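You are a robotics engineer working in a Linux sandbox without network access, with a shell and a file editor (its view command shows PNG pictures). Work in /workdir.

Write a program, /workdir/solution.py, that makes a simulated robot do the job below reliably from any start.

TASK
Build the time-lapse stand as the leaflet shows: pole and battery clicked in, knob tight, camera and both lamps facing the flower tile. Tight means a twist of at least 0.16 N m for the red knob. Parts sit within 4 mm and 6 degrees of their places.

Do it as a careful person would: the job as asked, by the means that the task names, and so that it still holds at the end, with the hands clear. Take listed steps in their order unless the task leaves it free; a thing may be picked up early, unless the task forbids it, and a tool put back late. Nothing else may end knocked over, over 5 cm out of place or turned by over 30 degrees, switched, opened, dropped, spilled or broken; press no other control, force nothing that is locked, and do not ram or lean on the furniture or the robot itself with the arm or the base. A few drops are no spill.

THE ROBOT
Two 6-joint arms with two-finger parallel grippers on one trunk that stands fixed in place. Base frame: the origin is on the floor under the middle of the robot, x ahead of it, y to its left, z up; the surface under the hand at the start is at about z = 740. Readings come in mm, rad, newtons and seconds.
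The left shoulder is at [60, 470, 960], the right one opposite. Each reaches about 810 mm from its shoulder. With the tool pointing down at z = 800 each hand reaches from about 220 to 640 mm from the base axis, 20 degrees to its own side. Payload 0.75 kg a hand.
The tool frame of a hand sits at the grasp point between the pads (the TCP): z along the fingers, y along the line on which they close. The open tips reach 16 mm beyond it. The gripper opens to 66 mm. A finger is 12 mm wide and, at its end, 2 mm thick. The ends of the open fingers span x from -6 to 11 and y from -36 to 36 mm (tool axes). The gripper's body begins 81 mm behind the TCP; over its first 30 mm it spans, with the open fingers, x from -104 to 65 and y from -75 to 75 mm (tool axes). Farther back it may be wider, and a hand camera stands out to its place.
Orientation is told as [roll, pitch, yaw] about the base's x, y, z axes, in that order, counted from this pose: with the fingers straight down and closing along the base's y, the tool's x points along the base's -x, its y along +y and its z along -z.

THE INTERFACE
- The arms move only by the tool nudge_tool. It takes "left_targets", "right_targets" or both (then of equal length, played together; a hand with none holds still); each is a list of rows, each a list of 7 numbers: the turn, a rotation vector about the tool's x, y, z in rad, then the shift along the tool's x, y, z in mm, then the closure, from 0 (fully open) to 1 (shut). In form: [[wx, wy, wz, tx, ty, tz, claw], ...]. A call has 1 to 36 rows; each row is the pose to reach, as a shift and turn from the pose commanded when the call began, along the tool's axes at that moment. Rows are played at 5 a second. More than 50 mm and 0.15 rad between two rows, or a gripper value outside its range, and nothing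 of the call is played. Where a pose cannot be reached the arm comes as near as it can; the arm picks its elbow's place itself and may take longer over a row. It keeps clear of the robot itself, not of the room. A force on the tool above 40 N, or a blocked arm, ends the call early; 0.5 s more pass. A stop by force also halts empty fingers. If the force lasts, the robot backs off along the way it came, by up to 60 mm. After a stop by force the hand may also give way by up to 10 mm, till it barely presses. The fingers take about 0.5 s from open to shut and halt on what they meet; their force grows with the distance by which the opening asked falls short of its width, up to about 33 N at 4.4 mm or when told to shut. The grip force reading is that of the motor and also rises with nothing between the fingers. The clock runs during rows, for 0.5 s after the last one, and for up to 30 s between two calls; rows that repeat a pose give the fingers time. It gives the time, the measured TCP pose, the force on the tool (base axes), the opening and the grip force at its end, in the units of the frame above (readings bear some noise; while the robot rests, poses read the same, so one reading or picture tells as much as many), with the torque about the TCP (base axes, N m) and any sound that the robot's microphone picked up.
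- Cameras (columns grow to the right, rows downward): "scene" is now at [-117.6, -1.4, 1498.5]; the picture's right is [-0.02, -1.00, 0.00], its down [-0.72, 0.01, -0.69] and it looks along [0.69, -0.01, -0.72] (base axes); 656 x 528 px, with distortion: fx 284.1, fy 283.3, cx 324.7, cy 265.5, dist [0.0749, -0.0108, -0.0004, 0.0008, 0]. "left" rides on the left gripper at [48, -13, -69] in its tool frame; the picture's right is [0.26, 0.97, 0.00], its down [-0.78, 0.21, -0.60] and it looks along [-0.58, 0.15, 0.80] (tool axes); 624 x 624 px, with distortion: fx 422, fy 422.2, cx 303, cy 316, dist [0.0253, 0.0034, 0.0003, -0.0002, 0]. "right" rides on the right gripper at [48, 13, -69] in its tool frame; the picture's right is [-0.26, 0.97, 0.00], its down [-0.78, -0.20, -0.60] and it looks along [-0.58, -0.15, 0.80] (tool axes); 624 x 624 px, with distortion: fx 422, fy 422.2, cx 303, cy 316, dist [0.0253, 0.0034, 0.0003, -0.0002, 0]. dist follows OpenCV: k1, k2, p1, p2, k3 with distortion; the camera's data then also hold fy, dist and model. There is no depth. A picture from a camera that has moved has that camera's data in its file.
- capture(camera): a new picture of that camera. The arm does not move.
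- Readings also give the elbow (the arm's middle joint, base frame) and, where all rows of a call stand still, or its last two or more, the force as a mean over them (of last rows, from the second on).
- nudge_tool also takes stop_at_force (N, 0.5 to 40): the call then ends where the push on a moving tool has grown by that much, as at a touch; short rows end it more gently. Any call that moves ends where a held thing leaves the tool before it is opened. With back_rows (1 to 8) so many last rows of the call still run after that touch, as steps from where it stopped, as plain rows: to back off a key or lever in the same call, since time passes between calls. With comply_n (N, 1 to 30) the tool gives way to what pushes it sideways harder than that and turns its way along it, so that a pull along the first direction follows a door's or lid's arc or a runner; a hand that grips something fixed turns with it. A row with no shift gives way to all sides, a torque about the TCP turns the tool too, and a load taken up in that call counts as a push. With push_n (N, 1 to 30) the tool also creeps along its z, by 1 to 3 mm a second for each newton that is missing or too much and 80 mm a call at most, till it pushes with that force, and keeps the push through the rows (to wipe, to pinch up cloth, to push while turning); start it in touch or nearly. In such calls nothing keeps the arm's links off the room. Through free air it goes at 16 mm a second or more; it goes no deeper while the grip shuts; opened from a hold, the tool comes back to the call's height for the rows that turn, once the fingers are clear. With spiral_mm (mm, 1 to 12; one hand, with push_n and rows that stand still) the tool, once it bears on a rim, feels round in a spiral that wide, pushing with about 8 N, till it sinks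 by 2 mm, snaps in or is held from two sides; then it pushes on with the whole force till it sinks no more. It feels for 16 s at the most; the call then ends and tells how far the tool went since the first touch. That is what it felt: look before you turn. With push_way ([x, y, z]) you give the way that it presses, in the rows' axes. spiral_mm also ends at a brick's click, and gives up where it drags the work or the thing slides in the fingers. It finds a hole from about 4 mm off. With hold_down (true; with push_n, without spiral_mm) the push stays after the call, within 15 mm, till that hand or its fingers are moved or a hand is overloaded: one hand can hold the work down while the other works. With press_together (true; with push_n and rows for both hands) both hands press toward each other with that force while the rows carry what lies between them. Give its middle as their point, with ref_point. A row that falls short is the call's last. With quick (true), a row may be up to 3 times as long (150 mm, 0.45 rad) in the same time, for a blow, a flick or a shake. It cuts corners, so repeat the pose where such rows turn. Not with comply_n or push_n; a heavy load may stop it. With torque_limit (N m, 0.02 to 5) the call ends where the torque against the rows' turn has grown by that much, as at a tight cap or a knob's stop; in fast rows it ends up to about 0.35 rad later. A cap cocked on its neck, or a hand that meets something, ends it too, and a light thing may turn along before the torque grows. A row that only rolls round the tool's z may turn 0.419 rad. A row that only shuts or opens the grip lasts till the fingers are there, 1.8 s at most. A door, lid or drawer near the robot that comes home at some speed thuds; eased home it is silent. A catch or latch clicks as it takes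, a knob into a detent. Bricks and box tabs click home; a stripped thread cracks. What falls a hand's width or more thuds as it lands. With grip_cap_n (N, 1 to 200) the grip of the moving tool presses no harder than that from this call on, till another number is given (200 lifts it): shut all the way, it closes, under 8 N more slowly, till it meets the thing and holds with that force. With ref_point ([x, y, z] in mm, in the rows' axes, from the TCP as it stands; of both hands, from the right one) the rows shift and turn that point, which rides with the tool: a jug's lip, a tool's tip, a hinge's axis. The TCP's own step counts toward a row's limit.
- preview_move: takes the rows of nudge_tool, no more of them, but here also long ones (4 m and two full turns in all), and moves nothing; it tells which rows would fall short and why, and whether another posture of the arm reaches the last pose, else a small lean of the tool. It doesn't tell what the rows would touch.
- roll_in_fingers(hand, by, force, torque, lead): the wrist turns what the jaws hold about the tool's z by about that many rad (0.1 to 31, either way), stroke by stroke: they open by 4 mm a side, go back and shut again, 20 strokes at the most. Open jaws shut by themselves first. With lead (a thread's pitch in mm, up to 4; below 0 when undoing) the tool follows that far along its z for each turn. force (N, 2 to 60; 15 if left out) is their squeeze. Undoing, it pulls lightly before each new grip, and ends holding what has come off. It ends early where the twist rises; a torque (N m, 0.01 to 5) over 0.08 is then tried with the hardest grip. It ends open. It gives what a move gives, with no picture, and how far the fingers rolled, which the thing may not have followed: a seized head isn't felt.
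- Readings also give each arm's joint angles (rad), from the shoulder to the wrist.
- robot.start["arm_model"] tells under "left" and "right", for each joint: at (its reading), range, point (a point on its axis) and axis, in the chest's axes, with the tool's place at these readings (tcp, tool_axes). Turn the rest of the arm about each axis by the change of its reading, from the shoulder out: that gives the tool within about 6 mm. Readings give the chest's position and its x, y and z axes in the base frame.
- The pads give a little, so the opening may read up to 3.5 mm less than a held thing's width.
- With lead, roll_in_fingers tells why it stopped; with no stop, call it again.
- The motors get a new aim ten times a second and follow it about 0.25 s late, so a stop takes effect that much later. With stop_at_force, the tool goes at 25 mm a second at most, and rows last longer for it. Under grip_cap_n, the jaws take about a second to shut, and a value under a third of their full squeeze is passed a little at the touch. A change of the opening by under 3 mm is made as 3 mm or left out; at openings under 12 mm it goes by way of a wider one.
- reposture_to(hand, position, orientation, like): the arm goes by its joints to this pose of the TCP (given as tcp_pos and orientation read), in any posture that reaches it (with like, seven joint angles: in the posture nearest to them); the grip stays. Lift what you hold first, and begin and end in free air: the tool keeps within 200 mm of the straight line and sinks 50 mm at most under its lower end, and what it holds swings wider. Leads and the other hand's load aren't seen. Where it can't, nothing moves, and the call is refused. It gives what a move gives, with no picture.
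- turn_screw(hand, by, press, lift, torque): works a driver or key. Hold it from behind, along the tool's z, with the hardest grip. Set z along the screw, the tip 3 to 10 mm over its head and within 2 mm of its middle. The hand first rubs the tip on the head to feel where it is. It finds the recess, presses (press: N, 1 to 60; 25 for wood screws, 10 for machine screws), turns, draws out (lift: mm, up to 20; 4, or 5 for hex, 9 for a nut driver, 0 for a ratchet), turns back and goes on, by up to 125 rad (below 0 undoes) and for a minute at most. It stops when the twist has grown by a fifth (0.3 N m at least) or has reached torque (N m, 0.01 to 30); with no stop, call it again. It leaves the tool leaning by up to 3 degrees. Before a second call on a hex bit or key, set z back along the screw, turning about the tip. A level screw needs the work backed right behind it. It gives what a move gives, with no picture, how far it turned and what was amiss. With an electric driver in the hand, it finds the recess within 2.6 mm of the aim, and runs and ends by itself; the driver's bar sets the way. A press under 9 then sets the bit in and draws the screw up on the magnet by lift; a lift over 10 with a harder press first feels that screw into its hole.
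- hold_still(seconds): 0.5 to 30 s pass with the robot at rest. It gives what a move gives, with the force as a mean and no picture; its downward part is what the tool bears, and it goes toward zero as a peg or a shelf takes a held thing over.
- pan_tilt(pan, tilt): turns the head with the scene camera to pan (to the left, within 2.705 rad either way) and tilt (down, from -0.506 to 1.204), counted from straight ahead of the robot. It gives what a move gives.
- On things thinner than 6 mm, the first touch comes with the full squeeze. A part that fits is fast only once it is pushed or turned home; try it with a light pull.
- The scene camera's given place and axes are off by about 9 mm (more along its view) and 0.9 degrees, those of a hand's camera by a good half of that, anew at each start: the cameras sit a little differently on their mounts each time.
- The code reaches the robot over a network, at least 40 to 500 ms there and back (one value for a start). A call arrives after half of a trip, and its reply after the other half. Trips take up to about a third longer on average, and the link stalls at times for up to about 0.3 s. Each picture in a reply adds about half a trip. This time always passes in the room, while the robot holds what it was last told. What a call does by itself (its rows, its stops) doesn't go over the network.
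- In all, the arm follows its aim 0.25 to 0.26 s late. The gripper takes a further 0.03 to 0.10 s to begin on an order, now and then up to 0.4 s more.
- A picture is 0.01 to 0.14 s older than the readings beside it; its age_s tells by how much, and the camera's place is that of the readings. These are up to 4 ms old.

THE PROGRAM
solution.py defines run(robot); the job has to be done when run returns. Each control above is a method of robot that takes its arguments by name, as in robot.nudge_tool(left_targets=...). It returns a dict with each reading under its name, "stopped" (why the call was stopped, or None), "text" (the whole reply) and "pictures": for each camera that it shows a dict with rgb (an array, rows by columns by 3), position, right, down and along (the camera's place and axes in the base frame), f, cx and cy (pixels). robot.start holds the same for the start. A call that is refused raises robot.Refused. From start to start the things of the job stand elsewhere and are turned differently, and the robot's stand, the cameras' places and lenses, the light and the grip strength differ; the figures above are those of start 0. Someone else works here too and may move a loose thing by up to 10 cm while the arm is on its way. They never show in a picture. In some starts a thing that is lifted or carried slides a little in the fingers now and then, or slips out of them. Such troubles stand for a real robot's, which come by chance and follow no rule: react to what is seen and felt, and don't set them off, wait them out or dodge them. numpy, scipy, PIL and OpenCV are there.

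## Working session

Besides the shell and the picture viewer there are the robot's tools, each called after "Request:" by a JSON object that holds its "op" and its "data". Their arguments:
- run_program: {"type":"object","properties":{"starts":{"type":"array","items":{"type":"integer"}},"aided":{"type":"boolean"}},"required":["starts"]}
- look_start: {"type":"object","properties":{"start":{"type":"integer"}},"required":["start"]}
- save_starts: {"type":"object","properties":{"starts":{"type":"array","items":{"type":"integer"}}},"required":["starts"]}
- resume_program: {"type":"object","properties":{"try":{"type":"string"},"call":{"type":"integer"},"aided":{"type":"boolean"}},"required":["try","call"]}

Start 0 reads:
time: 0.0
left_tcp_pos: [367.6, 198.7, 1042.8]
left_orientation: [0.01, 0.01, -0.003]
left_wrist_force: [-0.2, -0.9, -0.3]
left_moment: [-0.02, -0.01, 0.01]
left_width: 65.9
left_gripper_force: 0.1
left_joint angles: [0.723, 0.183, 0.0, 1.393, 0.0, 1.581, 0.719]
left_elbow: [145.0, 395.1, 1243.9]
right_tcp_pos: [320.5, -146.5, 1065.1]
right_orientation: [-0.011, 0.012, 0.003]
right_wrist_force: [-0.5, -0.1, -0.8]
right_moment: [-0.01, 0.0, 0.01]
right_width: 65.9
right_gripper_force: 0.0
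right_joint angles: [0.892, 0.204, 0.0, 1.288, 0.003, 1.665, 0.887]
right_elbow: [135.1, -377.0, 1241.9]
chest position: [-0.2, 0.1, 960.1]
chest axes: [[1.0, 0.0, 0.0], [0.0, 1.0, 0.0], [0.0, 0.0, 1.0]]
head pan, tilt: [-0.016, 0.803]
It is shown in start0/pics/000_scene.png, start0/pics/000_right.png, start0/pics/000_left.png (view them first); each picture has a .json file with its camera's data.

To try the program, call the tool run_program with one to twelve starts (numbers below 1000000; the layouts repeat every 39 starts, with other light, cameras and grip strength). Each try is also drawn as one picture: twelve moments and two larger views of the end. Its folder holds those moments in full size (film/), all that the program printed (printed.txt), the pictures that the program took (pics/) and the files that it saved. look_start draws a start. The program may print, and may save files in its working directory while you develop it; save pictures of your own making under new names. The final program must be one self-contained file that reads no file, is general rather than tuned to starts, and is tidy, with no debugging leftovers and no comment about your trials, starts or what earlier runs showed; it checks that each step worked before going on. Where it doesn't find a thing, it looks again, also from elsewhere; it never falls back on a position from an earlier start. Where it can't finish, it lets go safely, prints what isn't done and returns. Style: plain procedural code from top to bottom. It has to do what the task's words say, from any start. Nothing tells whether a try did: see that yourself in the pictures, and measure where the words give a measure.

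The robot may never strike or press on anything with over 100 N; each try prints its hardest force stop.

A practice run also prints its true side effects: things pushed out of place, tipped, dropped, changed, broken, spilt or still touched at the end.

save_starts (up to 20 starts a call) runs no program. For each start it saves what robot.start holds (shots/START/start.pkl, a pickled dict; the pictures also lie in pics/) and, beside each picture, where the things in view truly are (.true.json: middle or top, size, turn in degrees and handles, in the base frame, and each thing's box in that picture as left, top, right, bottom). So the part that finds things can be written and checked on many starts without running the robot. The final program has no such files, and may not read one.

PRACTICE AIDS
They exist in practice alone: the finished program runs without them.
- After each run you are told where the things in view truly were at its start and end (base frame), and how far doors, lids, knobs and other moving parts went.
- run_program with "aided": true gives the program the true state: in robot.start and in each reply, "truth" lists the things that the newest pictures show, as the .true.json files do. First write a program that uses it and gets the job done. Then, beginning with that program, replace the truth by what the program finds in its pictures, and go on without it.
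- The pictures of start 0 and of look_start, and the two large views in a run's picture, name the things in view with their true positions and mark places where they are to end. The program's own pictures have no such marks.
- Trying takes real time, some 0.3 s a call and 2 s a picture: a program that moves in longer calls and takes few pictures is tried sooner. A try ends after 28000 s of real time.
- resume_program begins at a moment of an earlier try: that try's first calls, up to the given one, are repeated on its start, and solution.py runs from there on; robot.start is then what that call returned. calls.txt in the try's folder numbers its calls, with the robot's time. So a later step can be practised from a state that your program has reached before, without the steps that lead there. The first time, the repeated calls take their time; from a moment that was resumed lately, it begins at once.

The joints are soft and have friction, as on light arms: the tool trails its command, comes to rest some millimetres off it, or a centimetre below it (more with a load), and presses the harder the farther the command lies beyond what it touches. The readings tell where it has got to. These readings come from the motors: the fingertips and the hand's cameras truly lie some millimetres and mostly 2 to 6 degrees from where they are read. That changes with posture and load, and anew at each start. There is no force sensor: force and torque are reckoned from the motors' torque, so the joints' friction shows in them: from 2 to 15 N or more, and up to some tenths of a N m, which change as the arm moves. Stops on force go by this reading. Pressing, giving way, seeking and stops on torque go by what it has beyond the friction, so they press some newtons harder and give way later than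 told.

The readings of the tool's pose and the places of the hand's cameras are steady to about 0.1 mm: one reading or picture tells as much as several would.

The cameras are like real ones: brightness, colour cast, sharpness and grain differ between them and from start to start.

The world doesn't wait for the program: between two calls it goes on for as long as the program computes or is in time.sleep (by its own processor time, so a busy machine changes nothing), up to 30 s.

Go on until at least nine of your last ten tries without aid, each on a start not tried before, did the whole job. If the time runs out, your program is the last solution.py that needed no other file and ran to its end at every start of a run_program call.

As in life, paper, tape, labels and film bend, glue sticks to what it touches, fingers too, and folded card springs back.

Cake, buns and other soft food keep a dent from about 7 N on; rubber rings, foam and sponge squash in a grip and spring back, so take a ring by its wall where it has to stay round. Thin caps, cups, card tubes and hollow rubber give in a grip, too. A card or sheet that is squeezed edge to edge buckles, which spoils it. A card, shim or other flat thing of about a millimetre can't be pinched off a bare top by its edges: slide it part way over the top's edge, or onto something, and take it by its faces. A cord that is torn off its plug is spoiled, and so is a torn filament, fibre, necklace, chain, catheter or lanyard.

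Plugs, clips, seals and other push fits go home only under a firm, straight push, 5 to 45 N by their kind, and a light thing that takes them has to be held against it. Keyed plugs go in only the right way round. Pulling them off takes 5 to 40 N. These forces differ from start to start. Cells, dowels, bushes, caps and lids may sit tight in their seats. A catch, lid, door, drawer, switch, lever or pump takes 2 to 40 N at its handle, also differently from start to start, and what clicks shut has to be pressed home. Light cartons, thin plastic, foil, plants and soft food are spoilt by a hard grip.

```bash
cd /workdir; ls -laR . | head -50; cat start0/pics/*.json; nproc; free -g; python3 -V; python3 -c "import cv2, scipy, numpy; print(cv2.__version__, scipy.__version__, numpy.__version__)"
```

```text
.:
total 16
drwxr-xr-x  4 agent agent 4096 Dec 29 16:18 .
drwxr-xr-x 22 root  root  4096 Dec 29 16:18 ..
drwxr-xr-x  2 agent agent 4096 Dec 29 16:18 pics
drwxr-xr-x  3 agent agent 4096 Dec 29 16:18 start0

./pics:
total 8
drwxr-xr-x 2 agent agent 4096 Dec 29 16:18 .
drwxr-xr-x 4 agent agent 4096 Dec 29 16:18 ..

./start0:
total 12
drwxr-xr-x 3 agent agent 4096 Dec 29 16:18 .
drwxr-xr-x 4 agent agent 4096 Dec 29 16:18 ..
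drwxr-xr-x 2 agent agent 4096 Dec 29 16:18 pics

./start0/pics:
total 1448
drwxr-xr-x 2 agent agent   4096 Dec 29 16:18 .
drwxr-xr-x 3 agent agent   4096 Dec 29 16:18 ..
-rw-r--r-- 1 agent agent    273 Jan  1  1970 000_left.json
-rw-r--r-- 1 agent agent 468241 Jan  1  1970 000_left.png
-rw-r--r-- 1 agent agent    274 Jan  1  1970 000_right.json
-rw-r--r-- 1 agent agent 499659 Jan  1  1970 000_right.png
-rw-r--r-- 1 agent agent    275 Jan  1  1970 000_scene.json
-rw-r--r-- 1 agent agent 490651 Jan  1  1970 000_scene.png
{"position": [320.7, 186.4, 1112.9], "right": [-0.2512, 0.9679, 0.0133], "down": [0.7829, 0.195, 0.5907], "along": [0.5692, 0.1588, -0.8068], "f": 422.0, "cx": 303.0, "cy": 316.0, "fy": 422.2, "dist": [0.0253, 0.0034, 0.0003, -0.0002, 0], "model": "radial", "age_s": 0.029}{"position": [273.1, -133.0, 1135.1], "right": [0.2531, 0.9673, -0.013], "down": [0.7833, -0.197, 0.5895], "along": [0.5677, -0.1594, -0.8077], "f": 422.0, "cx": 303.0, "cy": 316.0, "fy": 422.2, "dist": [0.0253, 0.0034, 0.0003, -0.0002, 0], "model": "radial", "age_s": 0.03}{"position": [-117.6, -1.4, 1498.5], "right": [-0.0154, -0.9999, 0.0], "down": [-0.719, 0.0111, -0.6949], "along": [0.6948, -0.0107, -0.7191], "f": 284.1, "cx": 324.7, "cy": 265.5, "fy": 283.3, "dist": [0.0749, -0.0108, -0.0004, 0.0008, 0], "model": "radial", "age_s": 0.046}2
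               total        used        free      shared  buff/cache   available
Mem:               3           0           3           0           0           3
Swap:              0           0           0
Python 3.13.15
4.12.0 1.16.1 2.3.5
```

View /workdir/start0/pics/000_scene.png

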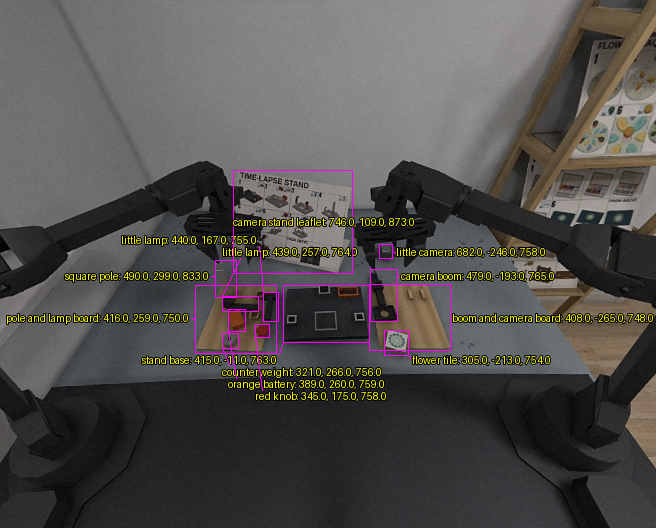

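View /workdir/start0/pics/000_left.png

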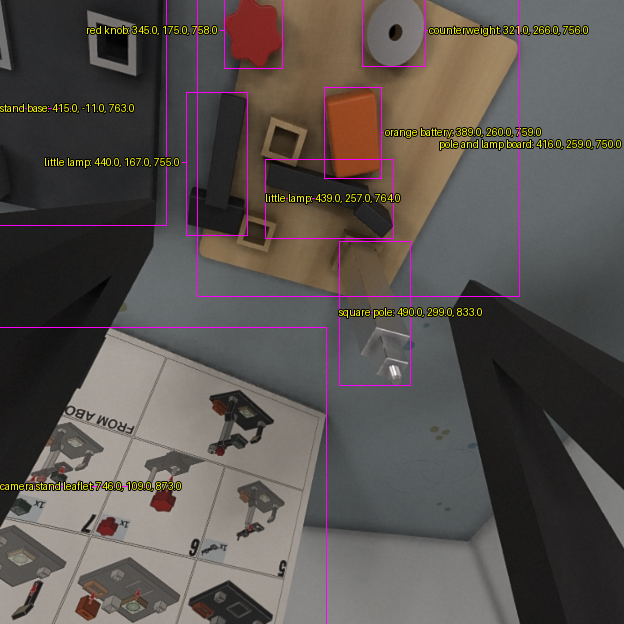

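View /workdir/start0/pics/000_right.png

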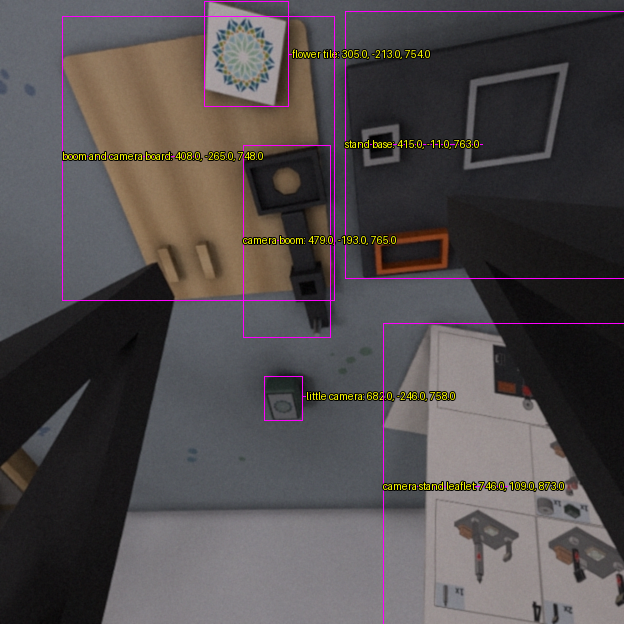

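Request:
{"op": "save_starts", "data": {"starts": [0,1,2,3,4,5,6,7,8,9,10,11,12,13,14,15,16,17,18,19]}}

```text
shots/0: start.pkl, pics/000_scene.true.json, pics/000_right.true.json, pics/000_left.true.json
shots/1: start.pkl, pics/000_scene.true.json, pics/000_right.true.json, pics/000_left.true.json
shots/2: start.pkl, pics/000_scene.true.json, pics/000_right.true.json, pics/000_left.true.json
shots/3: start.pkl, pics/000_scene.true.json, pics/000_right.true.json, pics/000_left.true.json
shots/4: start.pkl, pics/000_scene.true.json, pics/000_right.true.json, pics/000_left.true.json
shots/5: start.pkl, pics/000_scene.true.json, pics/000_right.true.json, pics/000_left.true.json
shots/6: start.pkl, pics/000_scene.true.json, pics/000_right.true.json, pics/000_left.true.json
shots/7: start.pkl, pics/000_scene.true.json, pics/000_right.true.json, pics/000_left.true.json
shots/8: start.pkl, pics/000_scene.true.json, pics/000_right.true.json, pics/000_left.true.json
shots/9: start.pkl, pics/000_scene.true.json, pics/000_right.true.json, pics/000_left.true.json
shots/10: start.pkl, pics/000_scene.true.json, pics/000_right.true.json, pics/000_left.true.json
shots/11: start.pkl, pics/000_scene.true.json, pics/000_right.true.json, pics/000_left.true.json
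shots/12: start.pkl, pics/000_scene.true.json, pics/000_right.true.json, pics/000_left.true.json
shots/13: start.pkl, pics/000_scene.true.json, pics/000_right.true.json, pics/000_left.true.json
shots/14: start.pkl, pics/000_scene.true.json, pics/000_right.true.json, pics/000_left.true.json
shots/15: start.pkl, pics/000_scene.true.json, pics/000_right.true.json, pics/000_left.true.json
shots/16: start.pkl, pics/000_scene.true.json, pics/000_right.true.json, pics/000_left.true.json
shots/17: start.pkl, pics/000_scene.true.json, pics/000_right.true.json, pics/000_left.true.json
shots/18: start.pkl, pics/000_scene.true.json, pics/000_right.true.json, pics/000_left.true.json
shots/19: start.pkl, pics/000_scene.true.json, pics/000_right.true.json, pics/000_left.true.json
```

Request:
{"op": "save_starts", "data": {"starts": [20,21,22,23,24,25,26,27,28,29,30,31,32,33,34,35,36,37,38]}}

```text
shots/20: start.pkl, pics/000_scene.true.json, pics/000_right.true.json, pics/000_left.true.json
shots/21: start.pkl, pics/000_scene.true.json, pics/000_right.true.json, pics/000_left.true.json
shots/22: start.pkl, pics/000_scene.true.json, pics/000_right.true.json, pics/000_left.true.json
shots/23: start.pkl, pics/000_scene.true.json, pics/000_right.true.json, pics/000_left.true.json
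shots/24: start.pkl, pics/000_scene.true.json, pics/000_right.true.json, pics/000_left.true.json
shots/25: start.pkl, pics/000_scene.true.json, pics/000_right.true.json, pics/000_left.true.json
shots/26: start.pkl, pics/000_scene.true.json, pics/000_right.true.json, pics/000_left.true.json
shots/27: start.pkl, pics/000_scene.true.json, pics/000_right.true.json, pics/000_left.true.json
shots/28: start.pkl, pics/000_scene.true.json, pics/000_right.true.json, pics/000_left.true.json
shots/29: start.pkl, pics/000_scene.true.json, pics/000_right.true.json, pics/000_left.true.json
shots/30: start.pkl, pics/000_scene.true.json, pics/000_right.true.json, pics/000_left.true.json
shots/31: start.pkl, pics/000_scene.true.json, pics/000_right.true.json, pics/000_left.true.json
shots/32: start.pkl, pics/000_scene.true.json, pics/000_right.true.json, pics/000_left.true.json
shots/33: start.pkl, pics/000_scene.true.json, pics/000_right.true.json, pics/000_left.true.json
shots/34: start.pkl, pics/000_scene.true.json, pics/000_right.true.json, pics/000_left.true.json
shots/35: start.pkl, pics/000_scene.true.json, pics/000_right.true.json, pics/000_left.true.json
shots/36: start.pkl, pics/000_scene.true.json, pics/000_right.true.json, pics/000_left.true.json
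shots/37: start.pkl, pics/000_scene.true.json, pics/000_right.true.json, pics/000_left.true.json
shots/38: start.pkl, pics/000_scene.true.json, pics/000_right.true.json, pics/000_left.true.json
```

```bash
cd /workdir; ls shots/0 shots/0/pics; cat shots/0/pics/000_scene.true.json; echo; python3 -c "
import pickle
d=pickle.load(open('shots/0/start.pkl','rb'))
for k,v in d.items():
    if k=='pictures':
        for c,p in v.items(): print(c,{a:(b if a!='rgb' else b.shape) for a,b in p.items()})
    else: print(k,repr(v))
"
```

```text
shots/0:
pics
start.pkl

shots/0/pics:
000_left.json
000_left.png
000_left.true.json
000_right.json
000_right.png
000_right.true.json
000_scene.json
000_scene.png
000_scene.true.json
{"time_s": 0.0, "things": [{"name": "stand base", "centre": [415.0, -11.0, 763.0], "size": [250.0, 190.0, 46.0], "yaw": -89.0, "tilt": 0, "foot_top_z": [740.0, 786.0], "box": [283, 285, 369, 342]}, {"name": "flower tile", "centre": [305.0, -213.0, 754.0], "size": [56.0, 56.0, 16.0], "yaw": -110.0, "tilt": 0, "foot_top_z": [746.0, 762.0], "box": [384, 330, 408, 355]}, {"name": "camera boom", "centre": [479.0, -193.0, 765.0], "size": [67.0, 196.0, 38.0], "yaw": -86.0, "tilt": 0, "foot_top_z": [746.0, 784.0], "box": [370, 269, 397, 321]}, {"name": "counterweight", "centre": [321.0, 266.0, 756.0], "size": [38.0, 38.0, 20.0], "yaw": 87.0, "tilt": 0, "foot_top_z": [746.0, 766.0], "box": [222, 333, 238, 348]}, {"name": "little camera", "centre": [682.0, -246.0, 758.0], "size": [56.0, 40.0, 37.0], "yaw": 0.0, "tilt": 0, "foot_top_z": [740.0, 777.0], "box": [379, 244, 392, 258]}, {"name": "little lamp", "centre": [439.0, 257.0, 764.0], "size": [44.0, 31.0, 108.0], "yaw": 67.0, "tilt": 81, "foot_top_z": [733.0, 796.0], "box": [222, 296, 258, 311]}, {"name": "little lamp",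 "centre": [440.0, 167.0, 755.0], "size": [44.0, 31.0, 108.0], "yaw": 89.0, "tilt": 82, "foot_top_z": [732.0, 778.0], "box": [263, 292, 278, 321]}, {"name": "orange battery", "centre": [389.0, 260.0, 759.0], "size": [56.0, 26.0, 36.0], "yaw": -155.0, "tilt": 90, "foot_top_z": [746.0, 772.0], "box": [228, 309, 245, 331]}, {"name": "square pole", "centre": [490.0, 299.0, 833.0], "size": [26.0, 26.0, 174.0], "yaw": -95.0, "tilt": 0, "foot_top_z": [746.0, 920.0], "box": [215, 260, 236, 297]}, {"name": "red knob", "centre": [345.0, 175.0, 758.0], "size": [39.0, 34.0, 25.0], "yaw": 26.0, "tilt": 0, "foot_top_z": [746.0, 771.0], "box": [255, 324, 269, 337]}, {"name": "pole and lamp board", "centre": [416.0, 259.0, 750.0], "size": [190.0, 240.0, 20.0], "yaw": -94.0, "tilt": 0, "foot_top_z": [740.0, 760.0], "box": [195, 285, 276, 353]}, {"name": "boom and camera board", "centre": [408.0, -265.0, 748.0], "size": [200.0, 240.0, 17.0], "yaw": -90.0, "tilt": 0, "foot_top_z": [740.0, 757.0], "box": [369, 284, 450, 350]}, {"name": "camera stand leaflet", "centre": [746.0, 109.0, 873.0], "size": [420.0, 193.0, 265.0], "yaw": -108.0, "tilt": 0, "foot_top_z": [740.0, 1005.0], "box": [233, 170, 352, 273]}]}
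stopped None
text 'time: 0.0\nleft_tcp_pos: [367.6, 198.7, 1042.8]\nleft_orientation: [0.01, 0.01, -0.003]\nleft_wrist_force: [-0.2, -0.9, -0.3]\nleft_moment: [-0.02, -0.01, 0.01]\nleft_width: 65.9\nleft_gripper_force: 0.1\nleft_joint angles: [0.723, 0.183, 0.0, 1.393, 0.0, 1.581, 0.719]\nleft_elbow: [145.0, 395.1, 1243.9]\nright_tcp_pos: [320.5, -146.5, 1065.1]\nright_orientation: [-0.011, 0.012, 0.003]\nright_wrist_force: [-0.5, -0.1, -0.8]\nright_moment: [-0.01, 0.0, 0.01]\nright_width: 65.9\nright_gripper_force: 0.0\nright_joint angles: [0.892, 0.204, 0.0, 1.288, 0.003, 1.665, 0.887]\nright_elbow: [135.1, -377.0, 1241.9]\nchest position: [-0.2, 0.1, 960.1]\nchest axes: [[1.0, 0.0, 0.0], [0.0, 1.0, 0.0], [0.0, 0.0, 1.0]]\nhead pan, tilt: [-0.016, 0.803]'
time 0.0
left_tcp_pos [367.6, 198.7, 1042.8]
left_orientation [0.01, 0.01, -0.003]
left_wrist_force [-0.2, -0.9, -0.3]
left_moment [-0.02, -0.01, 0.01]
left_width 65.9
left_gripper_force 0.1
left_joint angles [0.723, 0.183, 0.0, 1.393, 0.0, 1.581, 0.719]
left_elbow [145.0, 395.1, 1243.9]
right_tcp_pos [320.5, -146.5, 1065.1]
right_orientation [-0.011, 0.012, 0.003]
right_wrist_force [-0.5, -0.1, -0.8]
right_moment [-0.01, 0.0, 0.01]
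right_width 65.9
right_gripper_force 0.0
right_joint angles [0.892, 0.204, 0.0, 1.288, 0.003, 1.665, 0.887]
right_elbow [135.1, -377.0, 1241.9]
chest position [-0.2, 0.1, 960.1]
chest axes [[1.0, 0.0, 0.0], [0.0, 1.0, 0.0], [0.0, 0.0, 1.0]]
head pan, tilt [-0.016, 0.803]
scene {'position': array([-1.1760e+02, -1.4000e+00,  1.4985e+03]), 'right': array([-0.0154, -0.9999,  0.    ]), 'down': array([-0.719 ,  0.0111, -0.6949]), 'along': array([ 0.6948, -0.0107, -0.7191]), 'f': 284.1, 'cx': 324.7, 'cy': 265.5, 'fy': 283.3, 'dist': array([ 0.0749, -0.0108, -0.0004,  0.0008,  0.    ]), 'model': 'radial', 'age_s': 0.046, 'rgb': (528, 656, 3)}
right {'position': array([ 273.1, -133. , 1135.1]), 'right': array([ 0.2531,  0.9673, -0.013 ]), 'down': array([ 0.7833, -0.197 ,  0.5895]), 'along': array([ 0.5677, -0.1594, -0.8077]), 'f': 422.0, 'cx': 303.0, 'cy': 316.0, 'fy': 422.2, 'dist': array([ 0.0253,  0.0034,  0.0003, -0.0002,  0.    ]), 'model': 'radial', 'age_s': 0.03, 'rgb': (624, 624, 3)}
left {'position': array([ 320.7,  186.4, 1112.9]), 'right': array([-0.2512,  0.9679,  0.0133]), 'down': array([0.7829, 0.195 , 0.5907]), 'along': array([ 0.5692,  0.1588, -0.8068]), 'f': 422.0, 'cx': 303.0, 'cy': 316.0, 'fy': 422.2, 'dist': array([ 0.0253,  0.0034,  0.0003, -0.0002,  0.    ]), 'model': 'radial', 'age_s': 0.029, 'rgb': (624, 624, 3)}
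arm_model {'left': {'at': [0.72344, 0.18291, 0.0, 1.3933, -0.00052, 1.58074, 0.71908], 'range': [[-3.05433, 3.05433], [-1.81514, 1.22173], [0.0, 0.0], [0.03491, 3.10669], [-3.05433, 3.05433], [-1.8326, 2.19911], [-3.05433, 3.05433]], 'point': [[60.0, 470.0, -48.0], [60.0, 470.0, 0.0], [60.0, 470.0, 0.0], [144.8, 395.1, 284.2], [294.7, 262.7, 283.0], [369.7, 196.5, 282.5], [368.5, 197.7, 177.8]], 'axis': [[0.0, 0.0, -1.0], [0.6619, 0.7496, 0.0], [0.0, 0.0, 0.0], [0.6619, 0.7496, 0.0], [-0.7496, 0.6619, 0.0055], [0.6619, 0.7496, 0.0005], [0.0112, -0.0106, 0.9999]], 'slides': [False, False, False, False, False, False, False], 'tcp': [367.5, 198.7, 82.8], 'tool_axes': [[-0.9999, 0.0034, 0.0105], [0.0035, 0.9999, 0.0106], [-0.0104, 0.0106, -0.9999]]}, 'right': {'at': [0.89151, 0.2049, 0.0, 1.28823, 0.00314, 1.66452, 0.88663], 'range': [[-3.05433, 3.05433], [-1.81514, 1.22173], [0.0, 0.0], [0.03491, 3.10669], [-3.05433, 3.05433], [-1.8326, 2.19911], [-3.05433, 3.05433]], 'point': [[60.0, -470.0, -48.1], [60.0, -470.0, 0.0], [60.0, -470.0, 0.0], [135.0, -377.1, 281.6], [260.3, -222.0, 297.1], [322.9, -144.4, 304.9], [321.6, -145.6, 200.1]], 'axis': [[0.0, 0.0, 1.0], [-0.778, 0.6283, 0.0], [0.0, 0.0, 0.0], [-0.778, 0.6283, 0.0], [0.6264, 0.7757, 0.0775], [-0.7782, 0.6281, 0.0031], [-0.0126, -0.0107, -0.9999]], 'slides': [False, False, False, False, False, False, False], 'tcp': [320.5, -146.6, 105.1], 'tool_axes': [[-0.9999, -0.0043, 0.0118], [-0.0044, 0.9999, -0.0106], [-0.0118, -0.0107, -0.9999]]}}
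```

```bash
cd /workdir; python3 -c "
import pickle, json, numpy as np
from PIL import Image
for s in range(39):
    t=json.load(open(f'shots/{s}/pics/000_scene.true.json'))
    print('--',s)
    for th in t['things']:
        if s<6: print('   ',th['name'],th['centre'],th['size'],th['yaw'],th['tilt'],th['foot_top_z'], {k:v for k,v in th.items() if k not in ('name','centre','size','yaw','tilt','foot_top_z','box')})
ims=[]
for s in range(39):
    d=pickle.load(open(f'shots/{s}/start.pkl','rb'))
    im=d['pictures']['scene']['rgb'][150:390,150:510]
    ims.append(np.array(Image.fromarray(im).resize((540,360),Image.LANCZOS)))
for k in range(0,39,9):
    sub=ims[k:k+9]
    while len(sub)<9: sub.append(np.zeros_like(ims[0]))
    Image.fromarray(np.vstack([np.hstack(sub[i*3:i*3+3]) for i in range(3)])).save(f'/tmp/m{k//9}.png')
"
```

```text
-- 0
    stand base [415.0, -11.0, 763.0] [250.0, 190.0, 46.0] -89.0 0 [740.0, 786.0] {}
    flower tile [305.0, -213.0, 754.0] [56.0, 56.0, 16.0] -110.0 0 [746.0, 762.0] {}
    camera boom [479.0, -193.0, 765.0] [67.0, 196.0, 38.0] -86.0 0 [746.0, 784.0] {}
    counterweight [321.0, 266.0, 756.0] [38.0, 38.0, 20.0] 87.0 0 [746.0, 766.0] {}
    little camera [682.0, -246.0, 758.0] [56.0, 40.0, 37.0] 0.0 0 [740.0, 777.0] {}
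    little lamp [439.0, 257.0, 764.0] [44.0, 31.0, 108.0] 67.0 81 [733.0, 796.0] {}
    little lamp [440.0, 167.0, 755.0] [44.0, 31.0, 108.0] 89.0 82 [732.0, 778.0] {}
    orange battery [389.0, 260.0, 759.0] [56.0, 26.0, 36.0] -155.0 90 [746.0, 772.0] {}
    square pole [490.0, 299.0, 833.0] [26.0, 26.0, 174.0] -95.0 0 [746.0, 920.0] {}
    red knob [345.0, 175.0, 758.0] [39.0, 34.0, 25.0] 26.0 0 [746.0, 771.0] {}
    pole and lamp board [416.0, 259.0, 750.0] [190.0, 240.0, 20.0] -94.0 0 [740.0, 760.0] {}
    boom and camera board [408.0, -265.0, 748.0] [200.0, 240.0, 17.0] -90.0 0 [740.0, 757.0] {}
    camera stand leaflet [746.0, 109.0, 873.0] [420.0, 193.0, 265.0] -108.0 0 [740.0, 1005.0] {}
-- 1
    stand base [563.0, -59.0, 763.0] [250.0, 190.0, 46.0] -88.0 0 [740.0, 786.0] {}
    flower tile [539.0, -420.0, 753.0] [56.0, 56.0, 16.0] -53.0 8 [740.0, 767.0] {}
    camera boom [460.0, -323.0, 765.0] [67.0, 196.0, 38.0] -92.0 0 [746.0, 784.0] {}
    counterweight [425.0, 220.0, 756.0] [38.0, 38.0, 20.0] -66.0 0 [746.0, 766.0] {}
    little camera [639.0, -369.0, 758.0] [56.0, 40.0, 37.0] 70.0 0 [740.0, 777.0] {}
    little lamp [525.0, 202.0, 755.0] [44.0, 31.0, 108.0] 107.0 82 [732.0, 778.0] {}
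    little lamp [533.0, 138.0, 755.0] [44.0, 31.0, 108.0] -91.0 82 [732.0, 778.0] {}
    orange battery [509.0, 261.0, 764.0] [56.0, 26.0, 36.0] -76.0 0 [746.0, 782.0] {}
    square pole [586.0, 280.0, 833.0] [26.0, 26.0, 174.0] -76.0 0 [746.0, 920.0] {}
    red knob [458.0, 151.0, 758.0] [39.0, 34.0, 25.0] -76.0 0 [746.0, 771.0] {}
    boom and camera board [508.0, -315.0, 748.0] [200.0, 240.0, 17.0] -90.0 0 [740.0, 757.0] {}
    pole and lamp board [529.0, 219.0, 750.0] [190.0, 240.0, 20.0] -76.0 0 [740.0, 760.0] {}
-- 2
    stand base [569.0, 42.0, 763.0] [250.0, 190.0, 46.0] -88.0 0 [740.0, 786.0] {}
    flower tile [428.0, -299.0, 754.0] [56.0, 56.0, 16.0] -94.0 0 [746.0, 762.0] {}
    camera boom [501.0, -206.0, 765.0] [67.0, 196.0, 38.0] 94.0 0 [746.0, 784.0] {}
    counterweight [436.0, 327.0, 756.0] [38.0, 38.0, 20.0] 166.0 0 [746.0, 766.0] {}
    little camera [667.0, -244.0, 758.0] [56.0, 40.0, 37.0] 77.0 0 [740.0, 777.0] {}
    little lamp [601.0, 283.0, 756.0] [44.0, 31.0, 108.0] 38.0 84 [730.0, 782.0] {}
    little lamp [525.0, 232.0, 760.0] [44.0, 31.0, 108.0] 25.0 96 [739.0, 781.0] {}
    orange battery [521.0, 390.0, 759.0] [56.0, 26.0, 36.0] 103.0 90 [746.0, 772.0] {}
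    square pole [587.0, 352.0, 833.0] [26.0, 26.0, 174.0] -95.0 0 [746.0, 920.0] {}
    red knob [424.0, 272.0, 758.0] [39.0, 34.0, 25.0] -95.0 0 [746.0, 771.0] {}
    pole and lamp board [513.0, 314.0, 750.0] [190.0, 240.0, 20.0] -95.0 0 [740.0, 760.0] {}
    boom and camera board [494.0, -258.0, 748.0] [200.0, 240.0, 17.0] -98.0 0 [740.0, 757.0] {}
-- 3
    stand base [445.0, 58.0, 763.0] [250.0, 190.0, 46.0] -87.0 0 [740.0, 786.0] {}
    flower tile [319.0, -292.0, 754.0] [56.0, 56.0, 16.0] -75.0 0 [746.0, 762.0] {}
    camera boom [368.0, -128.0, 765.0] [67.0, 196.0, 38.0] -88.0 0 [746.0, 784.0] {}
    counterweight [327.0, 385.0, 756.0] [38.0, 38.0, 20.0] -144.0 0 [746.0, 766.0] {}
    little camera [663.0, -281.0, 758.0] [56.0, 40.0, 37.0] 62.0 0 [740.0, 777.0] {}
    little lamp [510.0, 299.0, 752.0] [44.0, 31.0, 108.0] 77.0 86 [732.0, 773.0] {}
    little lamp [408.0, 286.0, 800.0] [44.0, 31.0, 108.0] -99.0 0 [746.0, 854.0] {}
    orange battery [452.0, 371.0, 759.0] [56.0, 26.0, 36.0] -99.0 90 [746.0, 772.0] {}
    square pole [504.0, 367.0, 833.0] [26.0, 26.0, 174.0] -99.0 0 [746.0, 920.0] {}
    red knob [315.0, 320.0, 758.0] [39.0, 34.0, 25.0] -7.0 0 [746.0, 771.0] {}
    pole and lamp board [428.0, 333.0, 750.0] [190.0, 240.0, 20.0] -99.0 0 [740.0, 760.0] {}
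    boom and camera board [402.0, -212.0, 748.0] [200.0, 240.0, 17.0] -87.0 0 [740.0, 757.0] {}
    camera stand leaflet [733.0, 78.0, 873.0] [420.0, 193.0, 265.0] -74.0 0 [740.0, 1005.0] {}
-- 4
    stand base [502.0, -65.0, 763.0] [250.0, 190.0, 46.0] -95.0 0 [740.0, 786.0] {}
    flower tile [406.0, -400.0, 754.0] [56.0, 56.0, 16.0] 25.0 0 [746.0, 762.0] {}
    camera boom [505.0, -282.0, 765.0] [67.0, 196.0, 38.0] -95.0 0 [746.0, 784.0] {}
    counterweight [432.0, 273.0, 756.0] [38.0, 38.0, 20.0] 50.0 0 [746.0, 766.0] {}
    little camera [666.0, -228.0, 758.0] [56.0, 40.0, 37.0] 50.0 0 [740.0, 777.0] {}
    little lamp [575.0, 123.0, 762.0] [44.0, 31.0, 108.0] -76.0 90 [746.0, 778.0] {}
    little lamp [494.0, 149.0, 800.0] [44.0, 31.0, 108.0] -92.0 0 [746.0, 854.0] {}
    orange battery [530.0, 222.0, 759.0] [56.0, 26.0, 36.0] 77.0 90 [746.0, 772.0] {}
    square pole [578.0, 242.0, 833.0] [26.0, 26.0, 174.0] -92.0 0 [746.0, 920.0] {}
    red knob [435.0, 148.0, 758.0] [39.0, 34.0, 25.0] -65.0 0 [746.0, 771.0] {}
    boom and camera board [498.0, -333.0, 748.0] [200.0, 240.0, 17.0] -95.0 0 [740.0, 757.0] {}
    pole and lamp board [507.0, 199.0, 750.0] [190.0, 240.0, 20.0] -92.0 0 [740.0, 760.0] {}
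-- 5
    stand base [473.0, -13.0, 763.0] [250.0, 190.0, 46.0] 176.0 0 [740.0, 786.0] {}
    flower tile [288.0, -328.0, 754.0] [56.0, 56.0, 16.0] 95.0 0 [746.0, 762.0] {}
    camera boom [408.0, -253.0, 765.0] [67.0, 196.0, 38.0] -170.0 0 [746.0, 784.0] {}
    counterweight [343.0, 320.0, 756.0] [38.0, 38.0, 20.0] -65.0 0 [746.0, 766.0] {}
    little camera [566.0, -363.0, 760.0] [56.0, 40.0, 37.0] 69.0 90 [740.0, 780.0] {}
    little lamp [428.0, 344.0, 752.0] [44.0, 31.0, 108.0] -43.0 79 [726.0, 778.0] {}
    little lamp [396.0, 200.0, 800.0] [44.0, 31.0, 108.0] -90.0 0 [746.0, 854.0] {}
    orange battery [344.0, 260.0, 759.0] [56.0, 26.0, 36.0] 9.0 90 [746.0, 772.0] {}
    square pole [478.0, 295.0, 833.0] [26.0, 26.0, 174.0] -90.0 0 [746.0, 920.0] {}
    red knob [331.0, 183.0, 758.0] [39.0, 34.0, 25.0] 78.0 0 [746.0, 771.0] {}
    boom and camera board [403.0, -285.0, 748.0] [200.0, 240.0, 17.0] -88.0 0 [740.0, 757.0] {}
    pole and lamp board [408.0, 250.0, 750.0] [190.0, 240.0, 20.0] -90.0 0 [740.0, 760.0] {}
-- 6
-- 7
-- 8
-- 9
-- 10
-- 11
-- 12
-- 13
-- 14
-- 15
-- 16
-- 17
-- 18
-- 19
-- 20
-- 21
-- 22
-- 23
-- 24
-- 25
-- 26
-- 27
-- 28
-- 29
-- 30
-- 31
-- 32
-- 33
-- 34
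-- 35
-- 36
-- 37
-- 38
```

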